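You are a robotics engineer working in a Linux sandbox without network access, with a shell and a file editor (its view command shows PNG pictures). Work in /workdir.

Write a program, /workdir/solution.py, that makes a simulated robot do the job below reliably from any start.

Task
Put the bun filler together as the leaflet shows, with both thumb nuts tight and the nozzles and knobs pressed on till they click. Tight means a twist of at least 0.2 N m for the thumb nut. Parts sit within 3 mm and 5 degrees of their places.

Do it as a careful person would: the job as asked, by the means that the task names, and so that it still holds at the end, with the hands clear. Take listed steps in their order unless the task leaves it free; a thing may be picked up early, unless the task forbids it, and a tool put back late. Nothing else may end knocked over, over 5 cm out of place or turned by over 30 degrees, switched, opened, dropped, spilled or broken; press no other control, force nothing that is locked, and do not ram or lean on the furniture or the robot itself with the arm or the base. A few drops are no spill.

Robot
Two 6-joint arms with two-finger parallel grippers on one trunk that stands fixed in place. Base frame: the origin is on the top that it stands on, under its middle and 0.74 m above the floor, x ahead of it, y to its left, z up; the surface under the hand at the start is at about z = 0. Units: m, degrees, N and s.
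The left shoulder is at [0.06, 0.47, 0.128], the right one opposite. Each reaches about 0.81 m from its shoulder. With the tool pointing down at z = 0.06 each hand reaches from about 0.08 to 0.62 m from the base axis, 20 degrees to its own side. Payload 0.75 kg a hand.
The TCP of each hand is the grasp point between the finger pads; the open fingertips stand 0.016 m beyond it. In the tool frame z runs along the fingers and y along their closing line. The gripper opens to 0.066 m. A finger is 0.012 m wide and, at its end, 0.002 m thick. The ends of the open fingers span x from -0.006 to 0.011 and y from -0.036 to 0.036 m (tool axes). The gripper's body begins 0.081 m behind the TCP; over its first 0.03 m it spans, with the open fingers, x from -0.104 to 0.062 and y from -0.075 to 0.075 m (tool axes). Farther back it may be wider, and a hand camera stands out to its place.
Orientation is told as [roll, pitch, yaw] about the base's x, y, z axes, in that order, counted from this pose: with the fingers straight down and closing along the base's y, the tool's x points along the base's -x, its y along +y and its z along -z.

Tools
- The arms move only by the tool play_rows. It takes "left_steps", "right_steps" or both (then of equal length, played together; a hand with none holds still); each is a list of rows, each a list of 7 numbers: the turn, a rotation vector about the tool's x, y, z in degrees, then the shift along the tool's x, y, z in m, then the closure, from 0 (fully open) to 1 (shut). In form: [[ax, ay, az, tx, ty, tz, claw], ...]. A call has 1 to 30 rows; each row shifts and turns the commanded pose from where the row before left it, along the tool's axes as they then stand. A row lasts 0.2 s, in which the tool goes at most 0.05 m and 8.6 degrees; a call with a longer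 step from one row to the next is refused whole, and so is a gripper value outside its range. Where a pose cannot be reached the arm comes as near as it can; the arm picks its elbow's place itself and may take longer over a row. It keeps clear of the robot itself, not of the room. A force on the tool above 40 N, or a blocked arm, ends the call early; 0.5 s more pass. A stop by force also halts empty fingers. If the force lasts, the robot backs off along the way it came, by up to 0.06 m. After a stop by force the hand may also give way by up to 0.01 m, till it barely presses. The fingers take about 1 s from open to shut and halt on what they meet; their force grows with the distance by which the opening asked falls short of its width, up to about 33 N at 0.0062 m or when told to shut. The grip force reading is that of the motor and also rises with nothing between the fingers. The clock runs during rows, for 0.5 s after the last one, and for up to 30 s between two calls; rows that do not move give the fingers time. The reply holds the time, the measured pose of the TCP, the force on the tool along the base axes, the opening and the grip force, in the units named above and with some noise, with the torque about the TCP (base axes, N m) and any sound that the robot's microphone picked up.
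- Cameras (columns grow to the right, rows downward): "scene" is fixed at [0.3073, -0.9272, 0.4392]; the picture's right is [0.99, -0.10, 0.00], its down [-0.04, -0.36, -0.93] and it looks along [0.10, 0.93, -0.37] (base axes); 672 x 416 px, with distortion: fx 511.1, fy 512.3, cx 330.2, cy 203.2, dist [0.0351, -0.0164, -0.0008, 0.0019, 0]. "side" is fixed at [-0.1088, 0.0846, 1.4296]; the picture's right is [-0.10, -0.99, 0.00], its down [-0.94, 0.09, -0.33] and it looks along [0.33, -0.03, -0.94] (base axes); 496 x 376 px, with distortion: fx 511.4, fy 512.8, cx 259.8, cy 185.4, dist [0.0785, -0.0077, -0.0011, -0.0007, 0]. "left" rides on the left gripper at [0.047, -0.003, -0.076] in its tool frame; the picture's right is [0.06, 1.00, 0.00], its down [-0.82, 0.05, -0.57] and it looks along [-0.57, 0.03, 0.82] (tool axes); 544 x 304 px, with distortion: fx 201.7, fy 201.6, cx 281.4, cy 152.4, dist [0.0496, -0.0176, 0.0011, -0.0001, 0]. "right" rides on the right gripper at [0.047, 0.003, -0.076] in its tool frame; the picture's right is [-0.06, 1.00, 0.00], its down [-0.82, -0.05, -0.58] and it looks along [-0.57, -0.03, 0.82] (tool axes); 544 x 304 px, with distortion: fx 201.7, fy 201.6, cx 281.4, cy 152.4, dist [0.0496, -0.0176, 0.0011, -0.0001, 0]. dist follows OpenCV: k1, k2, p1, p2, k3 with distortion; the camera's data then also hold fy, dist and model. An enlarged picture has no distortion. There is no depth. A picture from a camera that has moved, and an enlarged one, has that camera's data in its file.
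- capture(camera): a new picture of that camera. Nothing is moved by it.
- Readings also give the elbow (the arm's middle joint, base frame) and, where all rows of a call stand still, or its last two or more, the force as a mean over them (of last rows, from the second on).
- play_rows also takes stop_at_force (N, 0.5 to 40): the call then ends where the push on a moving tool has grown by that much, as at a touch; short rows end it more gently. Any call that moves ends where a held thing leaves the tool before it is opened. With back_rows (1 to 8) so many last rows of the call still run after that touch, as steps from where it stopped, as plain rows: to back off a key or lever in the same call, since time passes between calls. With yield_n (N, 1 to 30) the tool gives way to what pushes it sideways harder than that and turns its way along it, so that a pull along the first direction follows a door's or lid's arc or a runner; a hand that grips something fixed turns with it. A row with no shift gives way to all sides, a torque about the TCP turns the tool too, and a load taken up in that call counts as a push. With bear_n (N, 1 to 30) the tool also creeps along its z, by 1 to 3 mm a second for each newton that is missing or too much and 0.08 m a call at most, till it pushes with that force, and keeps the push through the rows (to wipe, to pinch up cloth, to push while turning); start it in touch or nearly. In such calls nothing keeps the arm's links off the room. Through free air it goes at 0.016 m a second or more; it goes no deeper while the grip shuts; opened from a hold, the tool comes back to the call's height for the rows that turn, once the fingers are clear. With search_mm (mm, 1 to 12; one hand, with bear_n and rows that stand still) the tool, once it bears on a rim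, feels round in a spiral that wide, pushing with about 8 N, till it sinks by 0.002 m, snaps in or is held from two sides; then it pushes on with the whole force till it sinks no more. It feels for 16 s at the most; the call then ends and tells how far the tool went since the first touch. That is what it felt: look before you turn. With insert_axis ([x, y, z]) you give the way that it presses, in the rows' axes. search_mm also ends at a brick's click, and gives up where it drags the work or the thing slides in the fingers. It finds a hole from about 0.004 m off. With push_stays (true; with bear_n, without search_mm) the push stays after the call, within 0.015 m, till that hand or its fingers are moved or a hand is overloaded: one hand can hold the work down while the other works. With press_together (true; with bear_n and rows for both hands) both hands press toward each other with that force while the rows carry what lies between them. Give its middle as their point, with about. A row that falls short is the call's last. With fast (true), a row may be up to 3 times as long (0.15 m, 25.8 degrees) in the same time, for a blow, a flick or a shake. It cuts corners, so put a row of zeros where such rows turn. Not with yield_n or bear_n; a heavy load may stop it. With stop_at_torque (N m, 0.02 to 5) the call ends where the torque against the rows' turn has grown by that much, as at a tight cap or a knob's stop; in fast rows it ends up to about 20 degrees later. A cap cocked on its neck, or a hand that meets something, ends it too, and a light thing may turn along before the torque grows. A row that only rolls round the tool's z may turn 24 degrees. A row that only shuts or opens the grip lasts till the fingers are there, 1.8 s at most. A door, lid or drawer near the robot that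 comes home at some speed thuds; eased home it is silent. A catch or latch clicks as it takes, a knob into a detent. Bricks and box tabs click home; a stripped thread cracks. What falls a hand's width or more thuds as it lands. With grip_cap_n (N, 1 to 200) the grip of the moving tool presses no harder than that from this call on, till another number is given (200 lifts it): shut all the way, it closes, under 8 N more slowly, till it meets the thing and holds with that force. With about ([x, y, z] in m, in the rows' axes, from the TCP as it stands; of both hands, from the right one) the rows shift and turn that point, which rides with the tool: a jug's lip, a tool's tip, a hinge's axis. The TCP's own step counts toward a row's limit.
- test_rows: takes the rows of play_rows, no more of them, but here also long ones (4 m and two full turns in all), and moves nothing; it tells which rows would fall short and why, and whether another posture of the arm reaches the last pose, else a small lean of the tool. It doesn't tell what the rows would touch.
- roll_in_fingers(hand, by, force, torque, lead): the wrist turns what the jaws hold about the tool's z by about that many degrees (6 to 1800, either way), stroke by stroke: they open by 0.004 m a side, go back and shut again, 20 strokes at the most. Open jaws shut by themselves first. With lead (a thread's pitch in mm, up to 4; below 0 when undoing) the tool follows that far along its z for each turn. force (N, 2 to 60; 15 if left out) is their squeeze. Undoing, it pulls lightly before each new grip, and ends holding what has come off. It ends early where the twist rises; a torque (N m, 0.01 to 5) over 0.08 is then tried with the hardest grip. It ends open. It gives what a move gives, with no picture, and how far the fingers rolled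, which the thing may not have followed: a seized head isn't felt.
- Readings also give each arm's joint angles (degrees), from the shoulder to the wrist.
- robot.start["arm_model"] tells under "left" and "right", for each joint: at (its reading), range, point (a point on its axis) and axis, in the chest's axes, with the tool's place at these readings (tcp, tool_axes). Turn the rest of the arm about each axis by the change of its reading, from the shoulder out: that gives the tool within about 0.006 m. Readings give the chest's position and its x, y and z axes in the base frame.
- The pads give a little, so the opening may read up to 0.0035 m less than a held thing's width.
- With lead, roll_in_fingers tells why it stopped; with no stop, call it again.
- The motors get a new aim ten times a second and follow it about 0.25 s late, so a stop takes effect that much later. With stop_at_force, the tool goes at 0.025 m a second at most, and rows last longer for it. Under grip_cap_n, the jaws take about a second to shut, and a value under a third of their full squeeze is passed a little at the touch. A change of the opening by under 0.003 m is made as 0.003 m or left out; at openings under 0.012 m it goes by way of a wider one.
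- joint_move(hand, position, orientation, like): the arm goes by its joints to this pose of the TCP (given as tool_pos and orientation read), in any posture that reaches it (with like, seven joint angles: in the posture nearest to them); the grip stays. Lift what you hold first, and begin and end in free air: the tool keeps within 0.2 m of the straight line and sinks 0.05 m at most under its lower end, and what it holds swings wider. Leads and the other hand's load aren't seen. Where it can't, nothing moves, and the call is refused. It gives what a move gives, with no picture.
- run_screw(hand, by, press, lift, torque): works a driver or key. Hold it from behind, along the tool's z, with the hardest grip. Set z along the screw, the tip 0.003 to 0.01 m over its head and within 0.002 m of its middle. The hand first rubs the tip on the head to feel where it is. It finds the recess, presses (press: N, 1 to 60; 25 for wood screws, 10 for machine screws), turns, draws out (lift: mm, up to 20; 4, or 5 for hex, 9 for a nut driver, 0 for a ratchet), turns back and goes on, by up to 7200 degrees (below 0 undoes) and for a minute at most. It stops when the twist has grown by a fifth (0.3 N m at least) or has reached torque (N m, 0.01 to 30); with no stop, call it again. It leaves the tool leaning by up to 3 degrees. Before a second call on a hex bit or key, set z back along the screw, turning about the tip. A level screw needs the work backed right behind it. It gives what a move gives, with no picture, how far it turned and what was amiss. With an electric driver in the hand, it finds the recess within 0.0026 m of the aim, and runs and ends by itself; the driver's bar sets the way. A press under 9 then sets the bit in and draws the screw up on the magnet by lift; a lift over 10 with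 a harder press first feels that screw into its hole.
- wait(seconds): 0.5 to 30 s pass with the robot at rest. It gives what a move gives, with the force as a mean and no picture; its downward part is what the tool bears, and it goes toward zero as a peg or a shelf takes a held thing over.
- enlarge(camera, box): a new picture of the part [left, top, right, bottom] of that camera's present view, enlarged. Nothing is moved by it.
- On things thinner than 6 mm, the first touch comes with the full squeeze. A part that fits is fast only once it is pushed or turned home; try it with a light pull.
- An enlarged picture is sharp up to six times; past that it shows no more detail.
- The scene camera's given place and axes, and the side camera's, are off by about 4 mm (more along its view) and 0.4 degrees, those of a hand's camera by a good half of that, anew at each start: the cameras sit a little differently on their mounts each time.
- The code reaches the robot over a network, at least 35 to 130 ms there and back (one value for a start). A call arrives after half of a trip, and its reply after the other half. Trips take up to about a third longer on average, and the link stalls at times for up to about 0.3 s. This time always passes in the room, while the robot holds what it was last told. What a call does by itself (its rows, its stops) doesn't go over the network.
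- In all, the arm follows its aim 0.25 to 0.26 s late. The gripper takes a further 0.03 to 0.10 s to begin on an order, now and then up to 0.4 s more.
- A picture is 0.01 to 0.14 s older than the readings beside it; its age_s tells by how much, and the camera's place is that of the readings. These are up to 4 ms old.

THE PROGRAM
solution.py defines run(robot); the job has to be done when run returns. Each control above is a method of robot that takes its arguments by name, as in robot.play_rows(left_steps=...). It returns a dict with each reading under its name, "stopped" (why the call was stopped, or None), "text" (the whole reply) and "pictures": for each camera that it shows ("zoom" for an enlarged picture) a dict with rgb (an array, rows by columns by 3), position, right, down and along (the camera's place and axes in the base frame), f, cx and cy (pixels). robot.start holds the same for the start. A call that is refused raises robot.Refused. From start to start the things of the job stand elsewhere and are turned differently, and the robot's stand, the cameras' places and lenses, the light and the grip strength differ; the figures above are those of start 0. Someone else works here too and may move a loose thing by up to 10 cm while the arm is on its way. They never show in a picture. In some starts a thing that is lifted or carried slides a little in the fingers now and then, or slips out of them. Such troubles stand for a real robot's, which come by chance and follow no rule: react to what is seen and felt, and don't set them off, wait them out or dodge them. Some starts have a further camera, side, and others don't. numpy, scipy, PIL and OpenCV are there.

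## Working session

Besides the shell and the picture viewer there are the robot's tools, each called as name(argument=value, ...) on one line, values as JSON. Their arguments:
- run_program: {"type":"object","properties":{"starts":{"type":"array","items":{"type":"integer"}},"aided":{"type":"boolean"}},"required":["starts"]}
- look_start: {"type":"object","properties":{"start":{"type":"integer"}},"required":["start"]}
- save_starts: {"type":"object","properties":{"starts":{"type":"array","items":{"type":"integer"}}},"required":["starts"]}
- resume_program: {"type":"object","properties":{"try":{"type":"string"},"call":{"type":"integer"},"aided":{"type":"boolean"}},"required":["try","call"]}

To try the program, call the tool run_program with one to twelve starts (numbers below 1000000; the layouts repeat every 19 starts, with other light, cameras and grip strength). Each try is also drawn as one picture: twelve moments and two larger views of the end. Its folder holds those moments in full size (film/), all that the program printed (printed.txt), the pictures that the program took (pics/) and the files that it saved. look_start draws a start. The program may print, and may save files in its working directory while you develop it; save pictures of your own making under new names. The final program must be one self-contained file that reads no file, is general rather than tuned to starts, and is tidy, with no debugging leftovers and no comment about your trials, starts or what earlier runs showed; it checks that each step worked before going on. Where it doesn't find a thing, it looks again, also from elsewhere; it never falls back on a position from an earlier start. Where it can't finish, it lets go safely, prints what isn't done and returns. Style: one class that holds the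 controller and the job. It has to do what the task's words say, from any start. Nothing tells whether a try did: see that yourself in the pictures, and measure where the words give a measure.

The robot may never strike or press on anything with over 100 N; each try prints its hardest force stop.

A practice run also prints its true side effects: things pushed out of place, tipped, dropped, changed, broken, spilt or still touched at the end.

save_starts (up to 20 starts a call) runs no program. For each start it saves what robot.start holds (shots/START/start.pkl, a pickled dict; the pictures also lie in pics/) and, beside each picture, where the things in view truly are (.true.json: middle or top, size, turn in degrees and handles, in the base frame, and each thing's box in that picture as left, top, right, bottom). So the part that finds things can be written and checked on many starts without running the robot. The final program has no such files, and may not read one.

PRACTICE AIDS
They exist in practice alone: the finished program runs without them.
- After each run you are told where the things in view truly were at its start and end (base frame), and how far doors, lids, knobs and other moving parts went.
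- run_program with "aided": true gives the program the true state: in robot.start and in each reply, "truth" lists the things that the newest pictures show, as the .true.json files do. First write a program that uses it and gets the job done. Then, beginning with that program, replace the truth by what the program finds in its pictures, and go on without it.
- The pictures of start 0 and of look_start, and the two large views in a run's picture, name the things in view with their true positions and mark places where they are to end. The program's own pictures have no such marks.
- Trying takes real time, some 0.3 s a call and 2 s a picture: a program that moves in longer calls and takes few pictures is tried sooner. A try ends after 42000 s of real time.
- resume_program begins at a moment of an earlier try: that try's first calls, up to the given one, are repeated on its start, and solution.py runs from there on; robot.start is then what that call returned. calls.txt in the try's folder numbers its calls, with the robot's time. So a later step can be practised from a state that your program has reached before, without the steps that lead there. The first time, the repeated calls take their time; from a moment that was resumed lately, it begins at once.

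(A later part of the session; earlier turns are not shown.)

```bash
cd /workdir; cat > lg <<'E'
#!/bin/bash
d=$(ls -d /workdir/runs/$1* | head -1); cat $d/log.txt | tr -s ' ' | sed 's/\[ /[/g; s/ \]/]/g'
E
chmod +x lg; ./lg 019 | head -150
```

```text
[111 136s] STEP 0 inlet valve
[111 136s] PLAN inlet valve [285. 113. 0.] left 20/20 cost 5.8 to seat
[111 136s] PLAN inlet valve [326. -283. 0.] right 10/10 cost 4.3 to seat
[114 140s] locate seek q0.64 e135 [0.7 -0.7 1.2 0.2 -0.4 0.]
[116 143s] settle True 2 [0.7 1.4 2.2]
[117 143s] locate seek q0.57 e135 [0.6 -0.1 0.3 0.2 -0.5 0.]
[118 145s] settle True 1 [-0.7 0.2 0.1]
[121 147s] measure_hold fit q0.76 e61 [0.5 0.1 0.1 0.9 -1.7 -0.]
[121 147s] measure_hold seek q0.77 e62 [0.5 0.1 0.4 1.1 -2. -0.]
[121 147s] hold True [2. -0.1 11.8] axis [-8.8 0.5] w 10.50
[124 152s] measure_hold fit q0.75 e124 [0.1 0.1 -0.2 0.3 -0.4 -0.]
[124 152s] measure_hold seek q0.75 e124 [0.1 0.1 -0.2 0.3 -0.4 -0.]
[124 152s] hold True [2. -0.1 11.9] axis [-8.3 0.5] w 10.50
[124 152s] measure_seat seek q0.36 e413 [-0.3 0.8 1.5 -0. -0.2 -0.2]
[125 154s] settle True 1 [-0.8 -0. -0.6]
[126 155s] stir from [-0.8 -0.2 5.4] F [2.2, 3.2, 10.7]
[127 158s] sink 2.00 True [0.3 -0.8 3.4] F [-1.7, -2.3, 5.4]
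[128 159s] sink -3.00 True [-0.6 0.1 1.8] F [3.1, 5.6, 12.5]
[132 163s] checkpoint 0
[132 163s] STEP 1 inlet valve
[132 163s] PLAN inlet valve [285. 113. 0.] right 20/20 cost 5.8 to seat
[135 167s] locate seek q0.65 e135 [1.5 -0.7 0.4 0.3 -0.4 0.]
[136 169s] settle True 1 [-0.1 -0.7 -0.9]
[137 169s] locate seek q0.57 e135 [0.4 0.2 -0.2 0.4 -0.3 0.]
[138 170s] settle True 1 [-0.8 -1.6 -0.5]
[141 173s] measure_hold fit q0.74 e59 [0.4 0.2 0.6 1.9 -1.1 -0.]
[141 173s] measure_hold seek q0.77 e60 [0.3 0.2 0.8 2.5 -1.5 -0.]
[141 173s] hold True [1. -0.2 10.4] axis [-17.6 -0.1] w 10.50
[144 177s] measure_hold fit q0.82 e119 [0. 0.1 0. 0.5 -0.3 0.]
[144 177s] measure_hold seek q0.81 e117 [0. 0.1 0.1 0.6 -0.5 0.]
[144 177s] hold True [1. -0.2 10.3] axis [-17. -0.1] w 10.50
[144 177s] measure_seat seek q0.36 e586 [0.3 -0.1 1.9 0.1 0.1 0.2]
[146 180s] settle True 2 [0.4 -0.3 0.3]
[147 182s] stir from [-1. 1.7 6.1] F [-1.6, 0.0, 7.6]
[148 185s] sink 2.00 False [-1.1 1.7 5.2] F [-2.8, -3.0, 6.6]
[151 188s] settle True 2 [0.3 -0.8 -0.4]
[152 189s] stir from [-1. 1.6 6.7] F [0.1, -0.9, 7.7]
[153 193s] sink 2.00 True [-0.5 0.9 4.] F [-0.4, 0.3, 8.2]
[154 194s] stir from [-1.3 1.4 3.] F [-1.3, -2.6, 11.1]
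[155 197s] sink -3.00 False [-1.4 1.4 3.1] F [-3.4, -2.8, 9.0]
[159 201s] checkpoint 1
[159 201s] STEP 2 outlet valve
[159 201s] PLAN outlet valve [478. -186. 0.] right 0/0 cost 3.8 to seat
[159 201s] PLAN outlet valve [447. -330. 0.] right 0/0 cost 3.7 to seat
[162 205s] locate seek q0.66 e139 [1.4 -0.1 2.6 -0. -0. 0.]
[163 207s] settle True 1 [0.2 0.4 -0.6]
[164 207s] locate seek q0.59 e135 [0.2 -0.2 0.5 -0.1 -0.5 -0.]
[165 208s] settle True 1 [1.1 0.7 -1.1]
[168 211s] measure_hold fit q0.58 e66 [0.5 -0.1 -0.9 0.3 -1.6 -0.]
[168 211s] measure_hold seek q0.59 e66 [0.6 -0.1 -1.1 0.1 -1.5 -0.]
[168 211s] hold True [4.3 -0.2 11.3] axis [1.4 0.8] w 10.50
[171 216s] measure_hold fit q0.64 e132 [-0.1 0. 0.5 0. 0.1 -0.]
[171 216s] measure_hold seek q0.64 e132 [-0.2 0. 0.7 0.1 -0. -0.]
[171 216s] hold True [4.4 -0.1 10.8] axis [1.2 0.7] w 10.50
[171 216s] measure_seat seek q0.42 e755 [-0.1 -0.4 2.2 -1.4 -0.3 -0.1]
[173 218s] settle True 2 [-0. -0.4 1.1]
[174 220s] sink 2.00 True [0.4 0. 4.] F [3.7, 4.1, 8.5]
[175 221s] sink -3.00 True [-0.3 0.5 1.8] F [2.8, 3.1, 10.5]
[179 225s] checkpoint 2
[179 225s] STEP 3 outlet valve
[179 225s] PLAN outlet valve [478. -186. 0.] right 0/0 cost 3.8 to seat
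[182 230s] locate seek q0.70 e140 [1.2 -0.9 2.7 0. 0. 0.]
[183 232s] settle True 1 [0.3 -0.3 -1.3]
[184 232s] locate seek q0.60 e135 [0.3 0.3 0.1 0.4 0. 0.]
[186 234s] settle True 2 [0.2 -0.7 0.5]
[189 237s] measure_hold fit q0.63 e58 [0.1 0.5 -0.3 1.5 -0. -0.]
[189 237s] measure_hold seek q0.63 e58 [0.1 0.5 -0.4 1.6 0.1 -0.]
[189 237s] hold True [2.5 -0.1 12.9] axis [1.2 0.4] w 10.50
[192 241s] measure_hold fit q0.66 e124 [-0.1 -0.1 -1.2 0.7 0.1 -0.]
[192 241s] measure_hold seek q0.67 e124 [-0.1 0. -1.6 0.3 0.2 -0.]
[192 241s] hold True [2.7 -0. 14.1] axis [1.9 0.2] w 10.50
[192 241s] measure_seat seek q0.53 e545 [-0.1 -1. 3.7 -1.2 0.4 0.1]
[193 243s] settle True 1 [0.8 -0.3 0.6]
[194 244s] sink 2.00 True [0.1 1. 3.9] F [0.7, 1.5, 5.2]
[195 245s] sink -3.00 True [-0.3 1.1 1.] F [2.3, 2.3, 10.7]
[199 249s] checkpoint 3
[199 249s] STEP 4 barrel
[199 249s] PLAN barrel [196. 235. 0.] left 20/20 cost 3.5 to seat
[199 249s] PLAN barrel [248. 397. 0.] left 20/20 cost 3.5 to seat
[203 256s] locate seek q0.61 e179 [-0.2 -2.3 -0.6 -0.5 -0.1 0.]
[204 258s] settle True 1 [1.6 1.1 2.8]
[205 258s] locate seek q0.64 e223 [0.3 -0.7 0.3 -0.5 -0.2 0.]
[206 260s] settle True 1 [-0.1 -1. 1.2]
[209 262s] measure_hold fit q0.59 e238 [0.9 -0.6 -0.3 -0.3 -0.1 -0.]
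[209 262s] measure_hold seek q0.59 e238 [0.9 -0.6 -0.3 -0.3 -0.1 -0.]
[209 262s] hold True [3.8 0.5 13.2] axis [-20.4 0.1] w 35.70
[212 266s] measure_hold fit q0.57 e470 [-0.1 -0.2 0. -0.2 0.1 -0.]
[212 266s] measure_hold seek q0.57 e470 [-0.1 -0.2 0. -0.2 0.1 -0.]
[212 266s] hold True [3.8 0.5 13.2] axis [-20.3 0.3] w 35.70
[212 266s] measure_seat seek q0.49 e670 [0.8 -0.1 -0. -0.8 -0.1 0.2]
[213 268s] settle True 1 [-0.2 -0.6 -1.1]
[214 270s] sink 16.00 True [-0.9 -0.6 11.1] F [10.8, -15.3, -0.4]
[217 272s] settle False 3 [-0.7 0.9 -4.9]
[218 274s] stir from [-0.3 0.5 7.9] F [4.3, -6.0, -1.6]
[219 277s] sink 2.00 True [-2.3 -0.5 -0.1] F [0.4, -0.4, 2.9]
[219 277s] sink -3.00 True [-2.3 -0.5 -0.1] F [0.4, -0.4, 2.9]
[223 281s] checkpoint 4
[223 281s] STEP 5 barrel
[223 281s] PLAN barrel [248. 397. 0.] left 0/0 cost 4.1 to [180. -75. 0.]
[226 286s] locate seek q0.50 e253 [-2. -2.6 -2. -0.3 -0.1 -0.]
[229 291s] settle True 3 [0.3 -1.3 2.6]
[230 291s] locate seek q0.55 e265 [0.6 -0.2 1. -0.1 -0.1 -0.]
[231 293s] settle True 1 [0.6 -0.4 0.4]
[234 295s] measure_hold fit q0.53 e254 [0.2 0.5 0.5 -0.1 -0.4 -0.]
[234 295s] measure_hold seek q0.53 e254 [0.2 0.5 0.5 -0.1 -0.4 -0.]
[234 295s] hold True [4.4 0.5 11.7] axis [-0.6 -0.5] w 36.00
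[236 301s] measure_hold fit q0.54 e255 [-0.2 -0.1 -0. -0.1 0.2 0.]
[236 301s] measure_hold seek q0.54 e254 [-0.2 -0.1 -0. -0.1 0.2 0.]
[236 301s] hold True [4.5 0.5 11.8] axis [-0.7 -0.3] w 36.00
[240 307s] PLAN barrel [180. -75. 1.] right 0/0 cost 2.0 to seat
[244 316s] locate seek q0.57 e264 [-0.5 2. -1.7 0.5 -0. 0.]
[245 317s] settle True 1 [-0.8 1.3 1.7]
[246 317s] locate seek q0.57 e264 [0.2 0.3 0.9 0.4 -0.2 -0.]
[247 319s] settle True 1 [-0.4 0.2 -0.3]
[250 322s] measure_hold fit q0.57 e247 [0.4 0.6 0.1 0.7 -0.4 -0.]
[250 322s] measure_hold seek q0.57 e247 [0.4 0.6 0.1 0.7 -0.4 -0.]
[250 322s] hold True [2.8 -0.1 10.6] axis [0.4 -0.] w 36.00
[253 327s] measure_hold fit q0.62 e495 [-0.1 -0.3 -0. -0.2 0.2 -0.]
[253 327s] measure_hold seek q0.62 e495 [-0.1 -0.3 -0. -0.2 0.2 -0.]
[253 327s] hold True [2.9 -0.2 10.7] axis [0.1 -0.1] w 36.00
[253 327s] measure_seat seek q0.45 e1074 [0.1 0.5 -0.3 0.1 -0.5 -0.2]
[254 329s] settle True 1 [-1.2 -0.2 -0.3]
[255 330s] stir from [-0.2 0.9 21.5] F [4.4, 3.4, -0.7]
[256 333s] sink 16.00 True [2.1 -1. 8.6] F [-9.4, -11.7, -5.8]
[259 336s] settle False 3 [1.3 0.8 -0.2]
[260 338s] stir from [-0.6 0.7 6.] F [11.9, 12.8, -0.7]
[261 341s] sink 2.00 True [0.8 -0.8 0.7] F [-0.2, 0.2, 2.6]
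[261 341s] sink -3.00 True [0.8 -0.8 0.7] F [-0.2, 0.2, 2.6]
[265 345s] checkpoint 5
[265 345s] STEP 6 clamp plate
[265 345s] PLAN clamp plate [173. 77. 0.] right 10/10 cost 2.7 to seat
[268 349s] locate seek q0.82 e269 [-0.5 -1.5 0.5 0. 0.4 -0.5]
[269 351s] settle True 1 [0. -0.1 3.]
[270 351s] locate seek q0.77 e288 [0.3 -0.2 0.2 0. 0.4 -0.]
[272 354s] settle True 2 [-0.2 -0.1 0.5]
[274 358s] STOP stopped in row 4 (right hand): the held thing left the tool; the commanded pose is now the measured one
[274 358s] TEXT ['stopped in row 4 (right hand): the held thing left the tool; the commanded pose is now the measured one']
[274 358s] Traceback (most recent call last):
 File "solution.py", line 6, in run
 try: job.main()
 ~~~~~~~~^^
 File "/workdir/dev/exp2.py", line 22, in main
 for i in range(7): s.do(i); checkpoint(s,i)
 ~~~~^^^
 File "/workdir/dev/exp2.py", line 12, in do
 s.pick(m)
 ~~~~~~^^^
 File "/workdir/dev/core.py", line 1134, in pick
 self.check_hold(hand)
 ~~~~~~~~~~~~~~~^^^^^^
```

```bash
cd /workdir; ls; ls src dev runs; wc -l src/*; cat src/build.sh; cat solution.py; cat lg
```

```text
__pycache__
dev
lg
mont.py
pics
runs
shots
solution.py
src
start0
v
dev:
__pycache__
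base_fit.pkl
base_fit2.pkl
base_p.pkl
bundle.py
bundle2.py
core.py
dbg.py
exp1.py
exp2.py
harness.py
kin.py
obs.pkl
obs2.pkl
plot.py
shapes0.py
shapes1.py
simple.py
t1.py
t10.py
t11.py
t12.py
t13.py
t14.py
t15.py
t16.py
t17.py
t18.py
t19.py
t2.py
t20.py
t21.py
t22.py
t23.py
t24.py
t3.py
t4.py
t5.py
t6.py
t7.py
t8.py
t9.py
vis.py

runs:
002_start1
003_start0
004_start0
005_start0
005_start21
006_start0
006_start19
006_start3
007_start0
008_start0
008_start3
009_start0
009_start11
009_start2
009_start4
010_start0
011_start0
012_start0
013_start0
014_start0
015_start0
016_start0
017_start0
018_start0
019_start0

src:
a_geometry.py
b_parts.py
build.sh
c_vision.py
d_motion.py
e_looking.py
g_planning.py
h_handling.py
  322 src/a_geometry.py
   97 src/b_parts.py
    2 src/build.sh
  182 src/c_vision.py
  205 src/d_motion.py
  140 src/e_looking.py
   98 src/g_planning.py
  158 src/h_handling.py
 1204 total
#!/bin/bash
cd /workdir/src; cat [a-y]_*.py > ../dev/core.py
import sys; sys.path.insert(0,'/workdir/dev')
from harness import *
from exp2 import *
def run(robot):
    tap=Tap(robot); job=restore(Exp,tap,"/workdir/runs/010_start0/ck_cal.pkl",1); job.trace()
    try: job.main()
    except Exception: tap.log(traceback.format_exc())
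    dump(job.moves,'moves.pkl')
#!/bin/bash
d=$(ls -d /workdir/runs/$1* | head -1); cat $d/log.txt | tr -s ' ' | sed 's/\[ /[/g; s/ \]/]/g'
```

```bash
cd /workdir; cat src/a_geometry.py src/b_parts.py
```

```text
"""Puts the bun filler together with two arms and their hand cameras.

Every part is a geometric model whose outline is fitted to the edges in a picture.  The filler's
base is the calibration target for the arms, and each part is lined up with its seat by measuring
both of them in the same picture.  Lengths are in metres unless a table says millimetres.
"""
from types import SimpleNamespace as Record

import cv2
import numpy as np
from scipy.sparse.csgraph import dijkstra
from scipy.spatial import ConvexHull, cKDTree
from scipy.spatial.transform import Rotation

MM = 0.001
DEG = np.pi / 180
X, Y, Z = range(3)
HANDS = ("left", "right")


# ---------------------------------------------------------------- poses (4 x 4, may be stacked)

def pose(axes=np.eye(3), place=(0, 0, 0)):
    axes, place = np.asarray(axes, float), np.asarray(place, float)
    T = np.zeros(np.broadcast_shapes(axes.shape[:-2], place.shape[:-1]) + (4, 4))
    T[..., :3, :3], T[..., :3, 3], T[..., 3, 3] = axes, place, 1
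    return T


def shift(x, y, z):
    return pose(place=np.stack(np.broadcast_arrays(x, y, z), -1))


def spin(axis, angle):
    i, j = (axis + 1) % 3, (axis + 2) % 3
    T = np.tile(np.eye(4), np.shape(angle) + (1, 1))
    T[..., i, i] = T[..., j, j] = np.cos(angle)
    T[..., j, i], T[..., i, j] = np.sin(angle), -np.sin(angle)
    return T


def inverse(T):
    axes = np.swapaxes(T[..., :3, :3], -1, -2)
    return pose(axes, -(axes @ T[..., :3, 3:])[..., 0])


def moved(T, points):
    return points @ np.swapaxes(T[..., :3, :3], -1, -2) + T[..., None, :3, 3]


def twist(x):
    """The pose of a shift and a rotation vector."""
    x = np.asarray(x, float)
    return pose(Rotation.from_rotvec(x[..., 3:]).as_matrix(), x[..., :3])


def untwist(T):
    return np.concatenate([T[..., :3, 3], Rotation.from_matrix(T[..., :3, :3]).as_rotvec()], -1)


def adjoint(T):
    """Carries a small twist from the frame T into the frame that T is given in."""
    axes = T[:3, :3]
    return np.block([[axes, np.cross(T[:3, 3], axes.T).T], [np.zeros((3, 3)), axes]])


def doubt(millimetres, degrees, frame=np.eye(4)):
    """Covariance of a pose that is uncertain by so much along and about the axes of frame."""
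    root = adjoint(frame) * np.r_[np.ones(3) * millimetres * MM, np.ones(3) * degrees * DEG]
    return root @ root.T


def length(v):
    return np.linalg.norm(v, axis=-1)


def unit(v):
    return v / np.maximum(length(v), 1e-12)[..., None]


def heading(T):
    return np.arctan2(T[Y, X], T[X, X])


def lift(height):
    return shift(0, 0, height)


# ---------------------------------------------------------------- the arms

SHOULDER = {"left": np.array([0.06, 0.47, 0.128]), "right": np.array([0.06, -0.47, 0.128])}
UPPER_ARM, FOREARM, HAND_LENGTH, ELBOW_BEND = 0.30585, 0.3, 0.1997, 11.227 * DEG
JOINT_LOW = np.array([-150, -95, 22, -110, 12, -168]) * DEG
JOINT_HIGH = np.array([150, 66, 168, 110, 121, 168]) * DEG
JOINT_STIFFNESS = np.array([43, 265, 227, 10.4, 37, 10.4])
DOWN = spin(Y, np.pi)


def arm_frames(hand, q):
    """The elbow, the wrist and the tool at these joint angles."""
    q = np.moveaxis(np.asarray(q), -1, 0)
    elbow = (pose(place=SHOULDER[hand]) @ spin(Z, q[0]) @ spin(Y, q[1] + ELBOW_BEND)
             @ shift(0, 0, UPPER_ARM) @ spin(Y, q[2] - ELBOW_BEND))
    wrist = elbow @ shift(0, 0, FOREARM) @ spin(Z, q[3]) @ spin(Y, q[4])
    return elbow, wrist, wrist @ spin(Z, q[5]) @ shift(0, 0, HAND_LENGTH)


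def tool_at(hand, q):
    return arm_frames(hand, q)[2]


def joints_for(hand, T):
    """Joint angles for a tool pose; out of reach, those of the stretched arm."""
    w = T[..., :3, 3] - T[..., :3, Z] * HAND_LENGTH - SHOULDER[hand]
    waist = np.arctan2(w[..., Y], w[..., X])
    cosine = ((w * w).sum(-1) - UPPER_ARM ** 2 - FOREARM ** 2) / (2 * UPPER_ARM * FOREARM)
    bend = np.arccos(np.clip(cosine, -1, 1))
    lean = (np.arctan2(length(w[..., :2]), w[..., Z])
            - np.arctan2(FOREARM * np.sin(bend), UPPER_ARM + FOREARM * np.cos(bend)))
    M = spin(Y, -lean - bend) @ spin(Z, -waist) @ T
    return np.stack([waist, lean - ELBOW_BEND, bend + ELBOW_BEND,
                     np.arctan2(M[..., Y, Z], M[..., X, Z]), np.arccos(np.clip(M[..., Z, Z], -1, 1)),
                     np.arctan2(M[..., Z, Y], -M[..., Z, X])], -1)


def joint_room(q):
    """How far the tightest joint is from the end of its usable range."""
    return np.minimum(q - JOINT_LOW, JOINT_HIGH - q).min(-1)


def joint_lag(hand, q, direction):
    """How far gravity and friction leave each joint from its command after it moved that way."""
    wrist = arm_frames(hand, q)[1]
    reach = length(wrist[..., :2, 3] - SHOULDER[hand][:2])[..., None]
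    sag = np.array([0, 0, 0.2, 0, 0, 0]) + reach * np.array([0, 0.85, 0, 0, 0, 0])
    friction = np.array([0.09, 0.05, 0.36, 0.15, 0.22, 0.13]) + reach * np.array([0, 2.2, 0, 0, 0, 0])
    return (sag - friction * direction) * DEG


def joint_give(hand, q, point):
    """How far each joint's command has to run ahead for the tool's point to push down with 1 N."""
    heights = tool_at(hand, q + 1e-4 * np.eye(7, 6))[:, Z] @ np.r_[point, 1]
    return (heights[6] - heights[:6]) / 1e-4 / JOINT_STIFFNESS


# ---------------------------------------------------------------- shapes
#
# A shape has edges(eye) -> points, tangents, normals and weights of the edges that show from the
# eye; hides(eye, points); distance(points); and skin, points spread over its surface.

def solid(skin, **methods):
    box = np.stack(np.meshgrid(*np.c_[skin.min(0), skin.max(0)]), -1).reshape(-1, 3)
    return Record(skin=skin, box=box, **methods)


def lathe(profile, at=(0, 0, 0), step=1.5):
    """A body of revolution; profile is (radius, height) in mm, up its outside and back down."""
    at, rz, step = np.array(at) * MM, np.array(profile, float) * MM, step * MM
    run = np.diff(rz, axis=0)
    size = length(run)
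    normal = np.c_[run[:, 1], -run[:, 0]] / size[:, None]
    closed = np.allclose(rz[0], rz[-1])
    radius, low, high = rz[:, 0].max(), rz[:, 1].min(), rz[:, 1].max()

    def circle(r, z, count):
        angle = (np.arange(count) + 0.37) * 2 * np.pi / count
        return np.c_[r * np.cos(angle), r * np.sin(angle), np.full(count, z)]

    rims = []
    for i, (r, z) in enumerate(rz[:-1] if closed else rz):
        a, b = (i - 1) % len(run) if closed else max(i - 1, 0), min(i, len(run) - 1)
        if r > 0:
            count = int(np.clip(2 * np.pi * r / step, 16, 90))
            sharp = min(size[a], size[b]) > 1.6 * MM and (a == b or normal[a] @ normal[b] < 0.9)
            convex = a != b and normal[a, 0] * normal[b, 1] > normal[a, 1] * normal[b, 0]
            rims.append((circle(r, z, count), np.cross((0, 0, 1), circle(1, 0, count)),
                         circle(*normal[a], count), circle(*normal[b], count),
                         np.full(count, 0.6 * sharp), np.full(count, 1.0 * convex)))
    rim, tangent, before, after, crease, ridge = map(np.concatenate, zip(*rims))
    walls = np.flatnonzero((normal[:, 0] > 0.2) & (size > 2 * MM))
    side = np.concatenate([np.linspace(0, 1, n, endpoint=False) + 0.5 / n + i
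                           for i in walls for n in [int(np.clip(size[i] / step, 2, 30))]])
    side_normal = normal[side.astype(int)]
    side = rz[side.astype(int)] + run[side.astype(int)] * (side % 1)[:, None]
    drums = np.array([(rz[i:i + 2, 0].max(), rz[i:i + 2, 1].mean(), run[i, 1] / 2)
                      for i in np.flatnonzero(run[:, 1] > 1.1 * MM)])

    def edges(eye):
        eye = eye - at
        one, other = ((eye - rim) * before).sum(1) > 0, ((eye - rim) * after).sum(1) > 0
        found = [(rim, tangent, unit(before + after), np.where(one & other, crease, ridge * (one | other)))]
        (r, z), (nr, nz) = side.T, side_normal.T
        cosine = (r - nz * (eye[Z] - z) / nr) / (length(eye[:2]) + 1e-9)
        for sign in (1, -1):
            angle = np.arctan2(eye[Y], eye[X]) + sign * np.arccos(np.clip(cosine, -1, 1))
            c, s = np.cos(angle), np.sin(angle)
            found.append((np.c_[r * c, r * s, z], np.c_[-nz * c, -nz * s, nr],
                          np.c_[nr * c, nr * s, nz], 1.0 * (np.abs(cosine) < 1)))
        points, *rest = map(np.concatenate, zip(*found))
        return points + at, *rest

    def hides(eye, points):
        rays, eye = points - eye, eye - at
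        middle = np.array([0, 0, (low + high) / 2]) - eye
        nearest = rays * np.clip(rays @ middle / (rays * rays).sum(1), 0, 1)[:, None]
        hidden = length(nearest - middle) < np.hypot(radius, (high - low) / 2) + MM
        rays = rays[hidden]
        (r0, z0), dr, dz = rz[:-1].T, run[:, 0], np.where(run[:, 1] == 0, 1e-6, run[:, 1])
        m0, m1 = r0 * dz + dr * (eye[Z] - z0), dr * rays[:, 2:]
        a = dz ** 2 * (rays[:, :2] ** 2).sum(1)[:, None] - m1 * m1 + 1e-30
        b = dz ** 2 * (rays[:, :2] @ eye[:2])[:, None] - m0 * m1
        square = b * b - a * (dz ** 2 * (eye[:2] @ eye[:2]) - m0 * m0)
        t = (np.sqrt(np.maximum(square, 0)) * np.array([-1, 1])[:, None, None] - b) / a
        u = (eye[Z] + t * rays[:, 2:] - z0) / dz
        hidden[hidden] = ((square >= 0) & (t > 0) & (t < 1) & (u >= 0) & (u <= 1)).any((0, 2))
        return hidden

    def distance(points):
        out = length(points[..., :2] - at[:2])[..., None] - drums[:, 0]
        up = np.abs(points[..., 2:] - at[Z] - drums[:, 1]) - drums[:, 2]
        outside = np.hypot(np.maximum(out, 0), np.maximum(up, 0))
        return (outside + np.minimum(np.maximum(out, up), 0)).min(-1)

    pitch = 3 * step
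    skin = [circle(r, z, max(int(2 * np.pi * r / pitch), 6)) for i in range(len(run))
            for n in [int(size[i] / pitch) + 1] for r, z in rz[i] + run[i] * (np.arange(n)[:, None] + 0.5) / n]
    return solid(np.vstack(skin) + at, edges=edges, hides=hides, distance=distance)


def slab(size, at=(0, 0, 0), holes=(), step=2.5, rounding=0):
    """A box standing on at, with upright holes (x, radius) along its middle; all in mm."""
    half, holes, rounding = np.array(size) * MM / 2, np.array(holes).reshape(-1, 2) * MM, rounding * MM
    middle, axes = np.array(at) * MM + (0, 0, half[Z]), np.eye(3)
    lines = []
    for i, j, k in ((X, Y, Z), (Y, Z, X), (Z, X, Y)):
        count = int(np.clip(size[i] / step, 2, 90))
        along = axes[i] * half[i] * (2 * np.arange(count)[:, None] + 1 - count) / count
        for a in (axes[j], -axes[j]):
            for b in (axes[k], -axes[k]):
                lines.append(np.broadcast_arrays(along + (a + b) * half, axes[i], a, b))
    for x, r in holes:
        angle = np.linspace(0, 2 * np.pi, int(np.clip(4 * r / MM, 16, 60)), endpoint=False)
        out = np.c_[np.cos(angle), np.sin(angle), 0 * angle]
        for b in (axes[Z], -axes[Z]):
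            lines.append(np.broadcast_arrays(r * out + b * half + (x, 0, 0), np.cross(b, out), -out, b))
    rim, tangent, before, after = map(np.concatenate, zip(*lines))
    rim = rim + middle

    def edges(eye):
        one, other = ((eye - rim) * before).sum(1), ((eye - rim) * after).sum(1)
        both = (one > 0) & (other > 0)
        grazing = np.abs(other)[:, None] * before + np.abs(one)[:, None] * after
        normal = unit(np.where(both[:, None], before + after, grazing))
        weight = np.where(both, 0.12 if rounding else 0.4, (one > 0) | (other > 0))
        return rim + rounding * (normal - before - after), tangent, normal, weight

    def hides(eye, points):
        rays, eye, core = points - eye + 1e-12, eye - middle, half - rounding / 3
        a, b = (-core - eye) / rays, (core - eye) / rays
        enter, leave = np.minimum(a, b).max(1), np.minimum(np.maximum(a, b).min(1), 1)
        hidden = (enter < leave) & (leave > 0)
        for x, r in holes:
            hidden &= np.any([length(eye[:2] + t[:, None] * rays[:, :2] - (x, 0)) > r for t in (enter, leave)], 0)
        return hidden

    def distance(points):
        out = np.abs(points - middle) - half
        return length(np.maximum(out, 0)) + np.minimum(out.max(-1), 0)

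    grid = [np.linspace(-h, h, int(h / step / MM / 1.5) + 2) for h in half]
    skin = np.stack(np.meshgrid(*grid), -1).reshape(-1, 3)
    keep = np.isclose(np.abs(skin), half).any(1)
    for x, r in holes:
        keep &= length(skin[:, :2] - (x, 0)) > r
    return solid(skin[keep] + middle, edges=edges, hides=hides, distance=distance)


def hull(corners, margin=1.0):
    """A convex body (mm) that only hides things and takes up room."""
    corners = np.array(corners, float) * MM
    body = ConvexHull(corners)
    planes = np.unique(body.equations.round(6), axis=0)
    normal, offset = planes[:, :3], planes[:, 3]

    def hides(eye, points):
        slope, gap = (points - eye) @ normal.T + 1e-12, margin * MM - offset - normal @ eye
        enter = np.where(slope < 0, gap / slope, 0).max(1)
        return enter < np.where(slope > 0, gap / slope, 1).min(1).clip(max=1)

    def distance(points):
        return (points @ normal.T + offset).max(-1)

    weights = np.array([(i, j, 12 - i - j) for i in range(13) for j in range(13 - i)]) / 12
    cloud = np.vstack([corners[body.vertices], (weights @ corners[body.simplices]).reshape(-1, 3)])
    skin = []
    while len(cloud):
        skin.append(cloud[0])
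        cloud = cloud[length(cloud - cloud[0]) > 3 * MM + 0.14 * length(cloud[0])]
    return solid(np.array(skin), hides=hides, distance=distance)


def placed(shape, T):
    """A shape as one of several that are fitted to a picture together."""
    back, axes = inverse(T), T[:3, :3].T

    def edges(eye):
        points, tangents, normals, weights = shape.edges(moved(back, eye[None])[0])
        return moved(T, points), tangents @ axes, normals @ axes, weights

    def hides(eye, points):
        return shape.hides(moved(back, eye[None])[0], moved(back, points))

    return Record(edges=edges, hides=hides)


def wires(*lines):
    """Straight edges (mm) that always show."""
    ends = np.array(lines) * MM
    run = ends[:, 1] - ends[:, 0]
    points = (ends[:, 0] + run * np.linspace(0.1, 0.9, 14)[:, None, None]).reshape(-1, 3)
    found = points, np.tile(unit(run), (14, 1)), 0 * points, np.ones(len(points))
    return Record(edges=lambda eye: found, hides=lambda eye, points: np.zeros(len(points), bool))


# ---------------------------------------------------------------- the gripper (tool frame, mm)

FULL_OPENING = 0.066
GRIP = shift(3.3 * MM, 0, 12 * MM)
FINGER = hull([(8.4, y, 15.9) for y in (0, 1.5)] + [(-1.4, y, 15.6) for y in (0, 1.5)]
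              + [(29, 6, -46), (29, 23, -48), (24, 7, -59), (24, 26, -59), (-23, 6, -50), (-23, 24, -50)]
              + [(x, y, -72) for x in (-22, 20) for y in (8, 26)])
OPEN_FINGERTIPS = [wires(*[[(x, side * (33 + y), z) for x, y, z in line] for side in (1, -1) for line in (
    ((8.4, 0, 15.9), (-1.4, 0, 15.6)), ((-1.4, 0, 15.6), (-8.97, 1.9, -8)), ((8.4, 2.18, 15.9), (13.89, 10, -8)))])]
GRIPPER_BODY = np.vstack([hull([(x, y, z) for x in xs for y in ys for z in zs]).skin for xs, ys, zs in (
    ((-32, 32), (-75, 75), (-76, -100)), ((32, 62), (-10, 10), (-68, -95)),
    ((-105, -32), (-23, 23), (-83, -135)), ((-32, 32), (-32, 32), (-100, -215)))])
STANDS = ([lathe([(115, 0), (115, 25), (75, 25), (75, 190), (0, 190)], (60, y, 0), 9) for y in (470, -470)]
          + [lathe([(48, 0), (48, 90), (32, 90), (32, 220), (0, 220)], step=9)])


def finger_poses(opening):
    return [shift(0, side * opening / 2, 0) @ np.diag([1, side, 1, 1]) for side in (1, -1)]


def hand_points(opening):
    return np.vstack([moved(T, FINGER.skin) for T in finger_poses(opening)] + [GRIPPER_BODY])


# ---------------------------------------------------------------- the filler (mm)

DECK = 36
INLETS = [(34, 17.5), (88, 17.5)]
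OUTLETS = [(34, -38.5), (88, -38.5)]
STUDS = [(-24, 17.5), (146, 17.5)]
HOPPER = (-111.4, 5.4)
BASE = ([slab((328, 123.1, 32), (0.2, 0, 4), step=4, rounding=1.5)]
        + [lathe([(13.2, 0), (13.2, 7.2), (11.25, 7.2), (11.25, 0)], (*at, DECK)) for at in INLETS + OUTLETS]
        + [lathe([(11.45, 0), (11.45, 7.2), (3.6, 7.2), (3.6, 31), (2.9, 32), (0, 32)], (*at, DECK)) for at in STUDS]
        + [lathe([(20, 0), (20, 8), (49.7, 40), (49.7, 115.2), (47.4, 115.2), (47.4, 42), (0, 8)],
                 (*HOPPER, DECK), step=3)])
BASE_FEATURES = np.array([(x, y, DECK) for x in (-40, 165) for y in (-62, 62)]) * MM

CLUTTER_HEIGHT = 0.11
LEAFLET_LEAN = spin(Y, -60 * DEG)
LEAFLET_BOARD = [slab((300, 420, 3), (150, 0, -3), step=6)]
LEAFLET_ROOM = [hull([(x, y, z) for x, z in ((0, 0), (150, 262), (188, 0)) for y in (-212, 212)], 4)]


def kind(name, colour, shape, grip, width, rests=(0, 90, 180), turned=True):
    """A kind of part.  It is gripped grip mm above its foot, where it is width mm wide, and it can
    rest on a table with its axis leaning by so many degrees."""
    leans = spin(Y, np.array(rests) * DEG)
    return Record(name=name, colour=colour, shapes=[shape], skin=shape.skin, grip=grip * MM, width=width * MM,
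                  turned=turned, height=shape.box[:, Z].max(), radius=length(shape.skin[:, :2]).max(),
                  stances=lift(-moved(leans, shape.skin)[..., Z].min(1)) @ leans,
                  holds=lift(grip * MM) @ spin(Y, -np.arange(-170, 181, 10) * DEG) @ DOWN @ inverse(GRIP))


VALVE = lathe([(0, 0), (9.4, 0), (9.9, 0.5), (9.9, 8), (5.9, 8), (5.9, 21), (4.9, 22), (0, 22)], step=1)
KINDS = {k.name: k for k in (
    kind("inlet valve", "red", VALVE, 16, 11.8, (0, 107, 180)),
    kind("outlet valve", "blue", VALVE, 16, 11.8, (0, 107, 180)),
    kind("barrel", "steel", lathe([(14.4, 0), (23, 0), (23, 7), (18.5, 7), (18.5, 69), (17.5, 70), (14.4, 70),
                                   (14.4, 0)]), 52, 37, (0, 94.2, 180)),
    kind("clamp plate", "green", slab((200, 56, 9), holes=[(-85, 5), (-27, 19.5), (27, 19.5), (85, 5)]),
         7, 56, (0,), turned=False),
    kind("thumb nut", "yellow", lathe([(4.25, 0), (10, 0), (10, 8.3), (13.85, 8.3), (13.85, 20.7), (12.5, 22),
                                       (4.25, 22), (4.25, 0)], step=1), 16, 28),
    kind("piston", "white", lathe([(0, 0), (13.9, 0), (13.9, 12.5), (7, 12.5), (7, 63.5), (4, 63.5), (4, 87),
                                   (3, 88), (0, 88)]), 57, 14, (0, 97.6)),
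    kind("rod guide", "yellow", lathe([(7.5, 0), (13.7, 0), (13.7, 6), (18.4, 6), (18.4, 16), (7.5, 16),
                                       (7.5, 0)]), 12.5, 36.8),
    kind("push bar", "black", slab((100, 26, 14), holes=[(-27, 5), (27, 5)]), 8, 26, (0,), turned=False),
    kind("knob", "red", lathe([(0, 0), (10.4, 0), (10.4, 14.7), (7, 18), (0, 18)], step=1), 9.5, 20.8),
    kind("nozzle", "white", lathe([(0, 24), (14.3, 24), (14.3, 0), (17.9, 0), (17.9, 27), (5.9, 35), (3.4, 35),
                                   (2.9, 68), (0, 68)]), 16, 35.8, (0, 90, 110.3)),
    kind("lid", "white", lathe([(0, 0), (47, 0), (47, 7.5), (52, 7.5), (52, 11), (10.5, 11), (11.9, 33.6),
                                (10, 36), (0, 36)], step=2.5), 23, 22.6, (0,)),
)}


def steps(name, places, height, gates, finish="set", mate=None):
    """Steps of the leaflet: the part's foot ends height mm up, and on its way down it has to enter
    something at each of the gates.  The mate is the kind of part that it enters first."""
    return [Record(kind=KINDS[name], seat=shift(x * MM, y * MM, height * MM), finish=finish, mate=mate,
                   gates=[(gate - height) * MM for gate in gates]) for x, y in places]


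MIDDLE = [tuple(np.mean(INLETS, 0))]
STEPS = (steps("inlet valve", INLETS, DECK, [44]) + steps("outlet valve", OUTLETS, DECK, [44])
         + steps("barrel", INLETS, DECK, [58, 44])
         + steps("clamp plate", MIDDLE, 43, [106, 68], mate="barrel")
         + steps("thumb nut", STUDS, 52, [68], "screw")
         + steps("piston", INLETS, 58, [106], mate="barrel")
         + steps("rod guide", INLETS, 100, [146, 121.5, 106], mate="piston")
         + steps("push bar", MIDDLE, 122, [146], mate="piston")
         + steps("knob", INLETS, 136, [146], "press", mate="piston")
         + steps("nozzle", OUTLETS, DECK, [58, 44], "press")
         + steps("lid", [HOPPER], 143.5, [151]))
```

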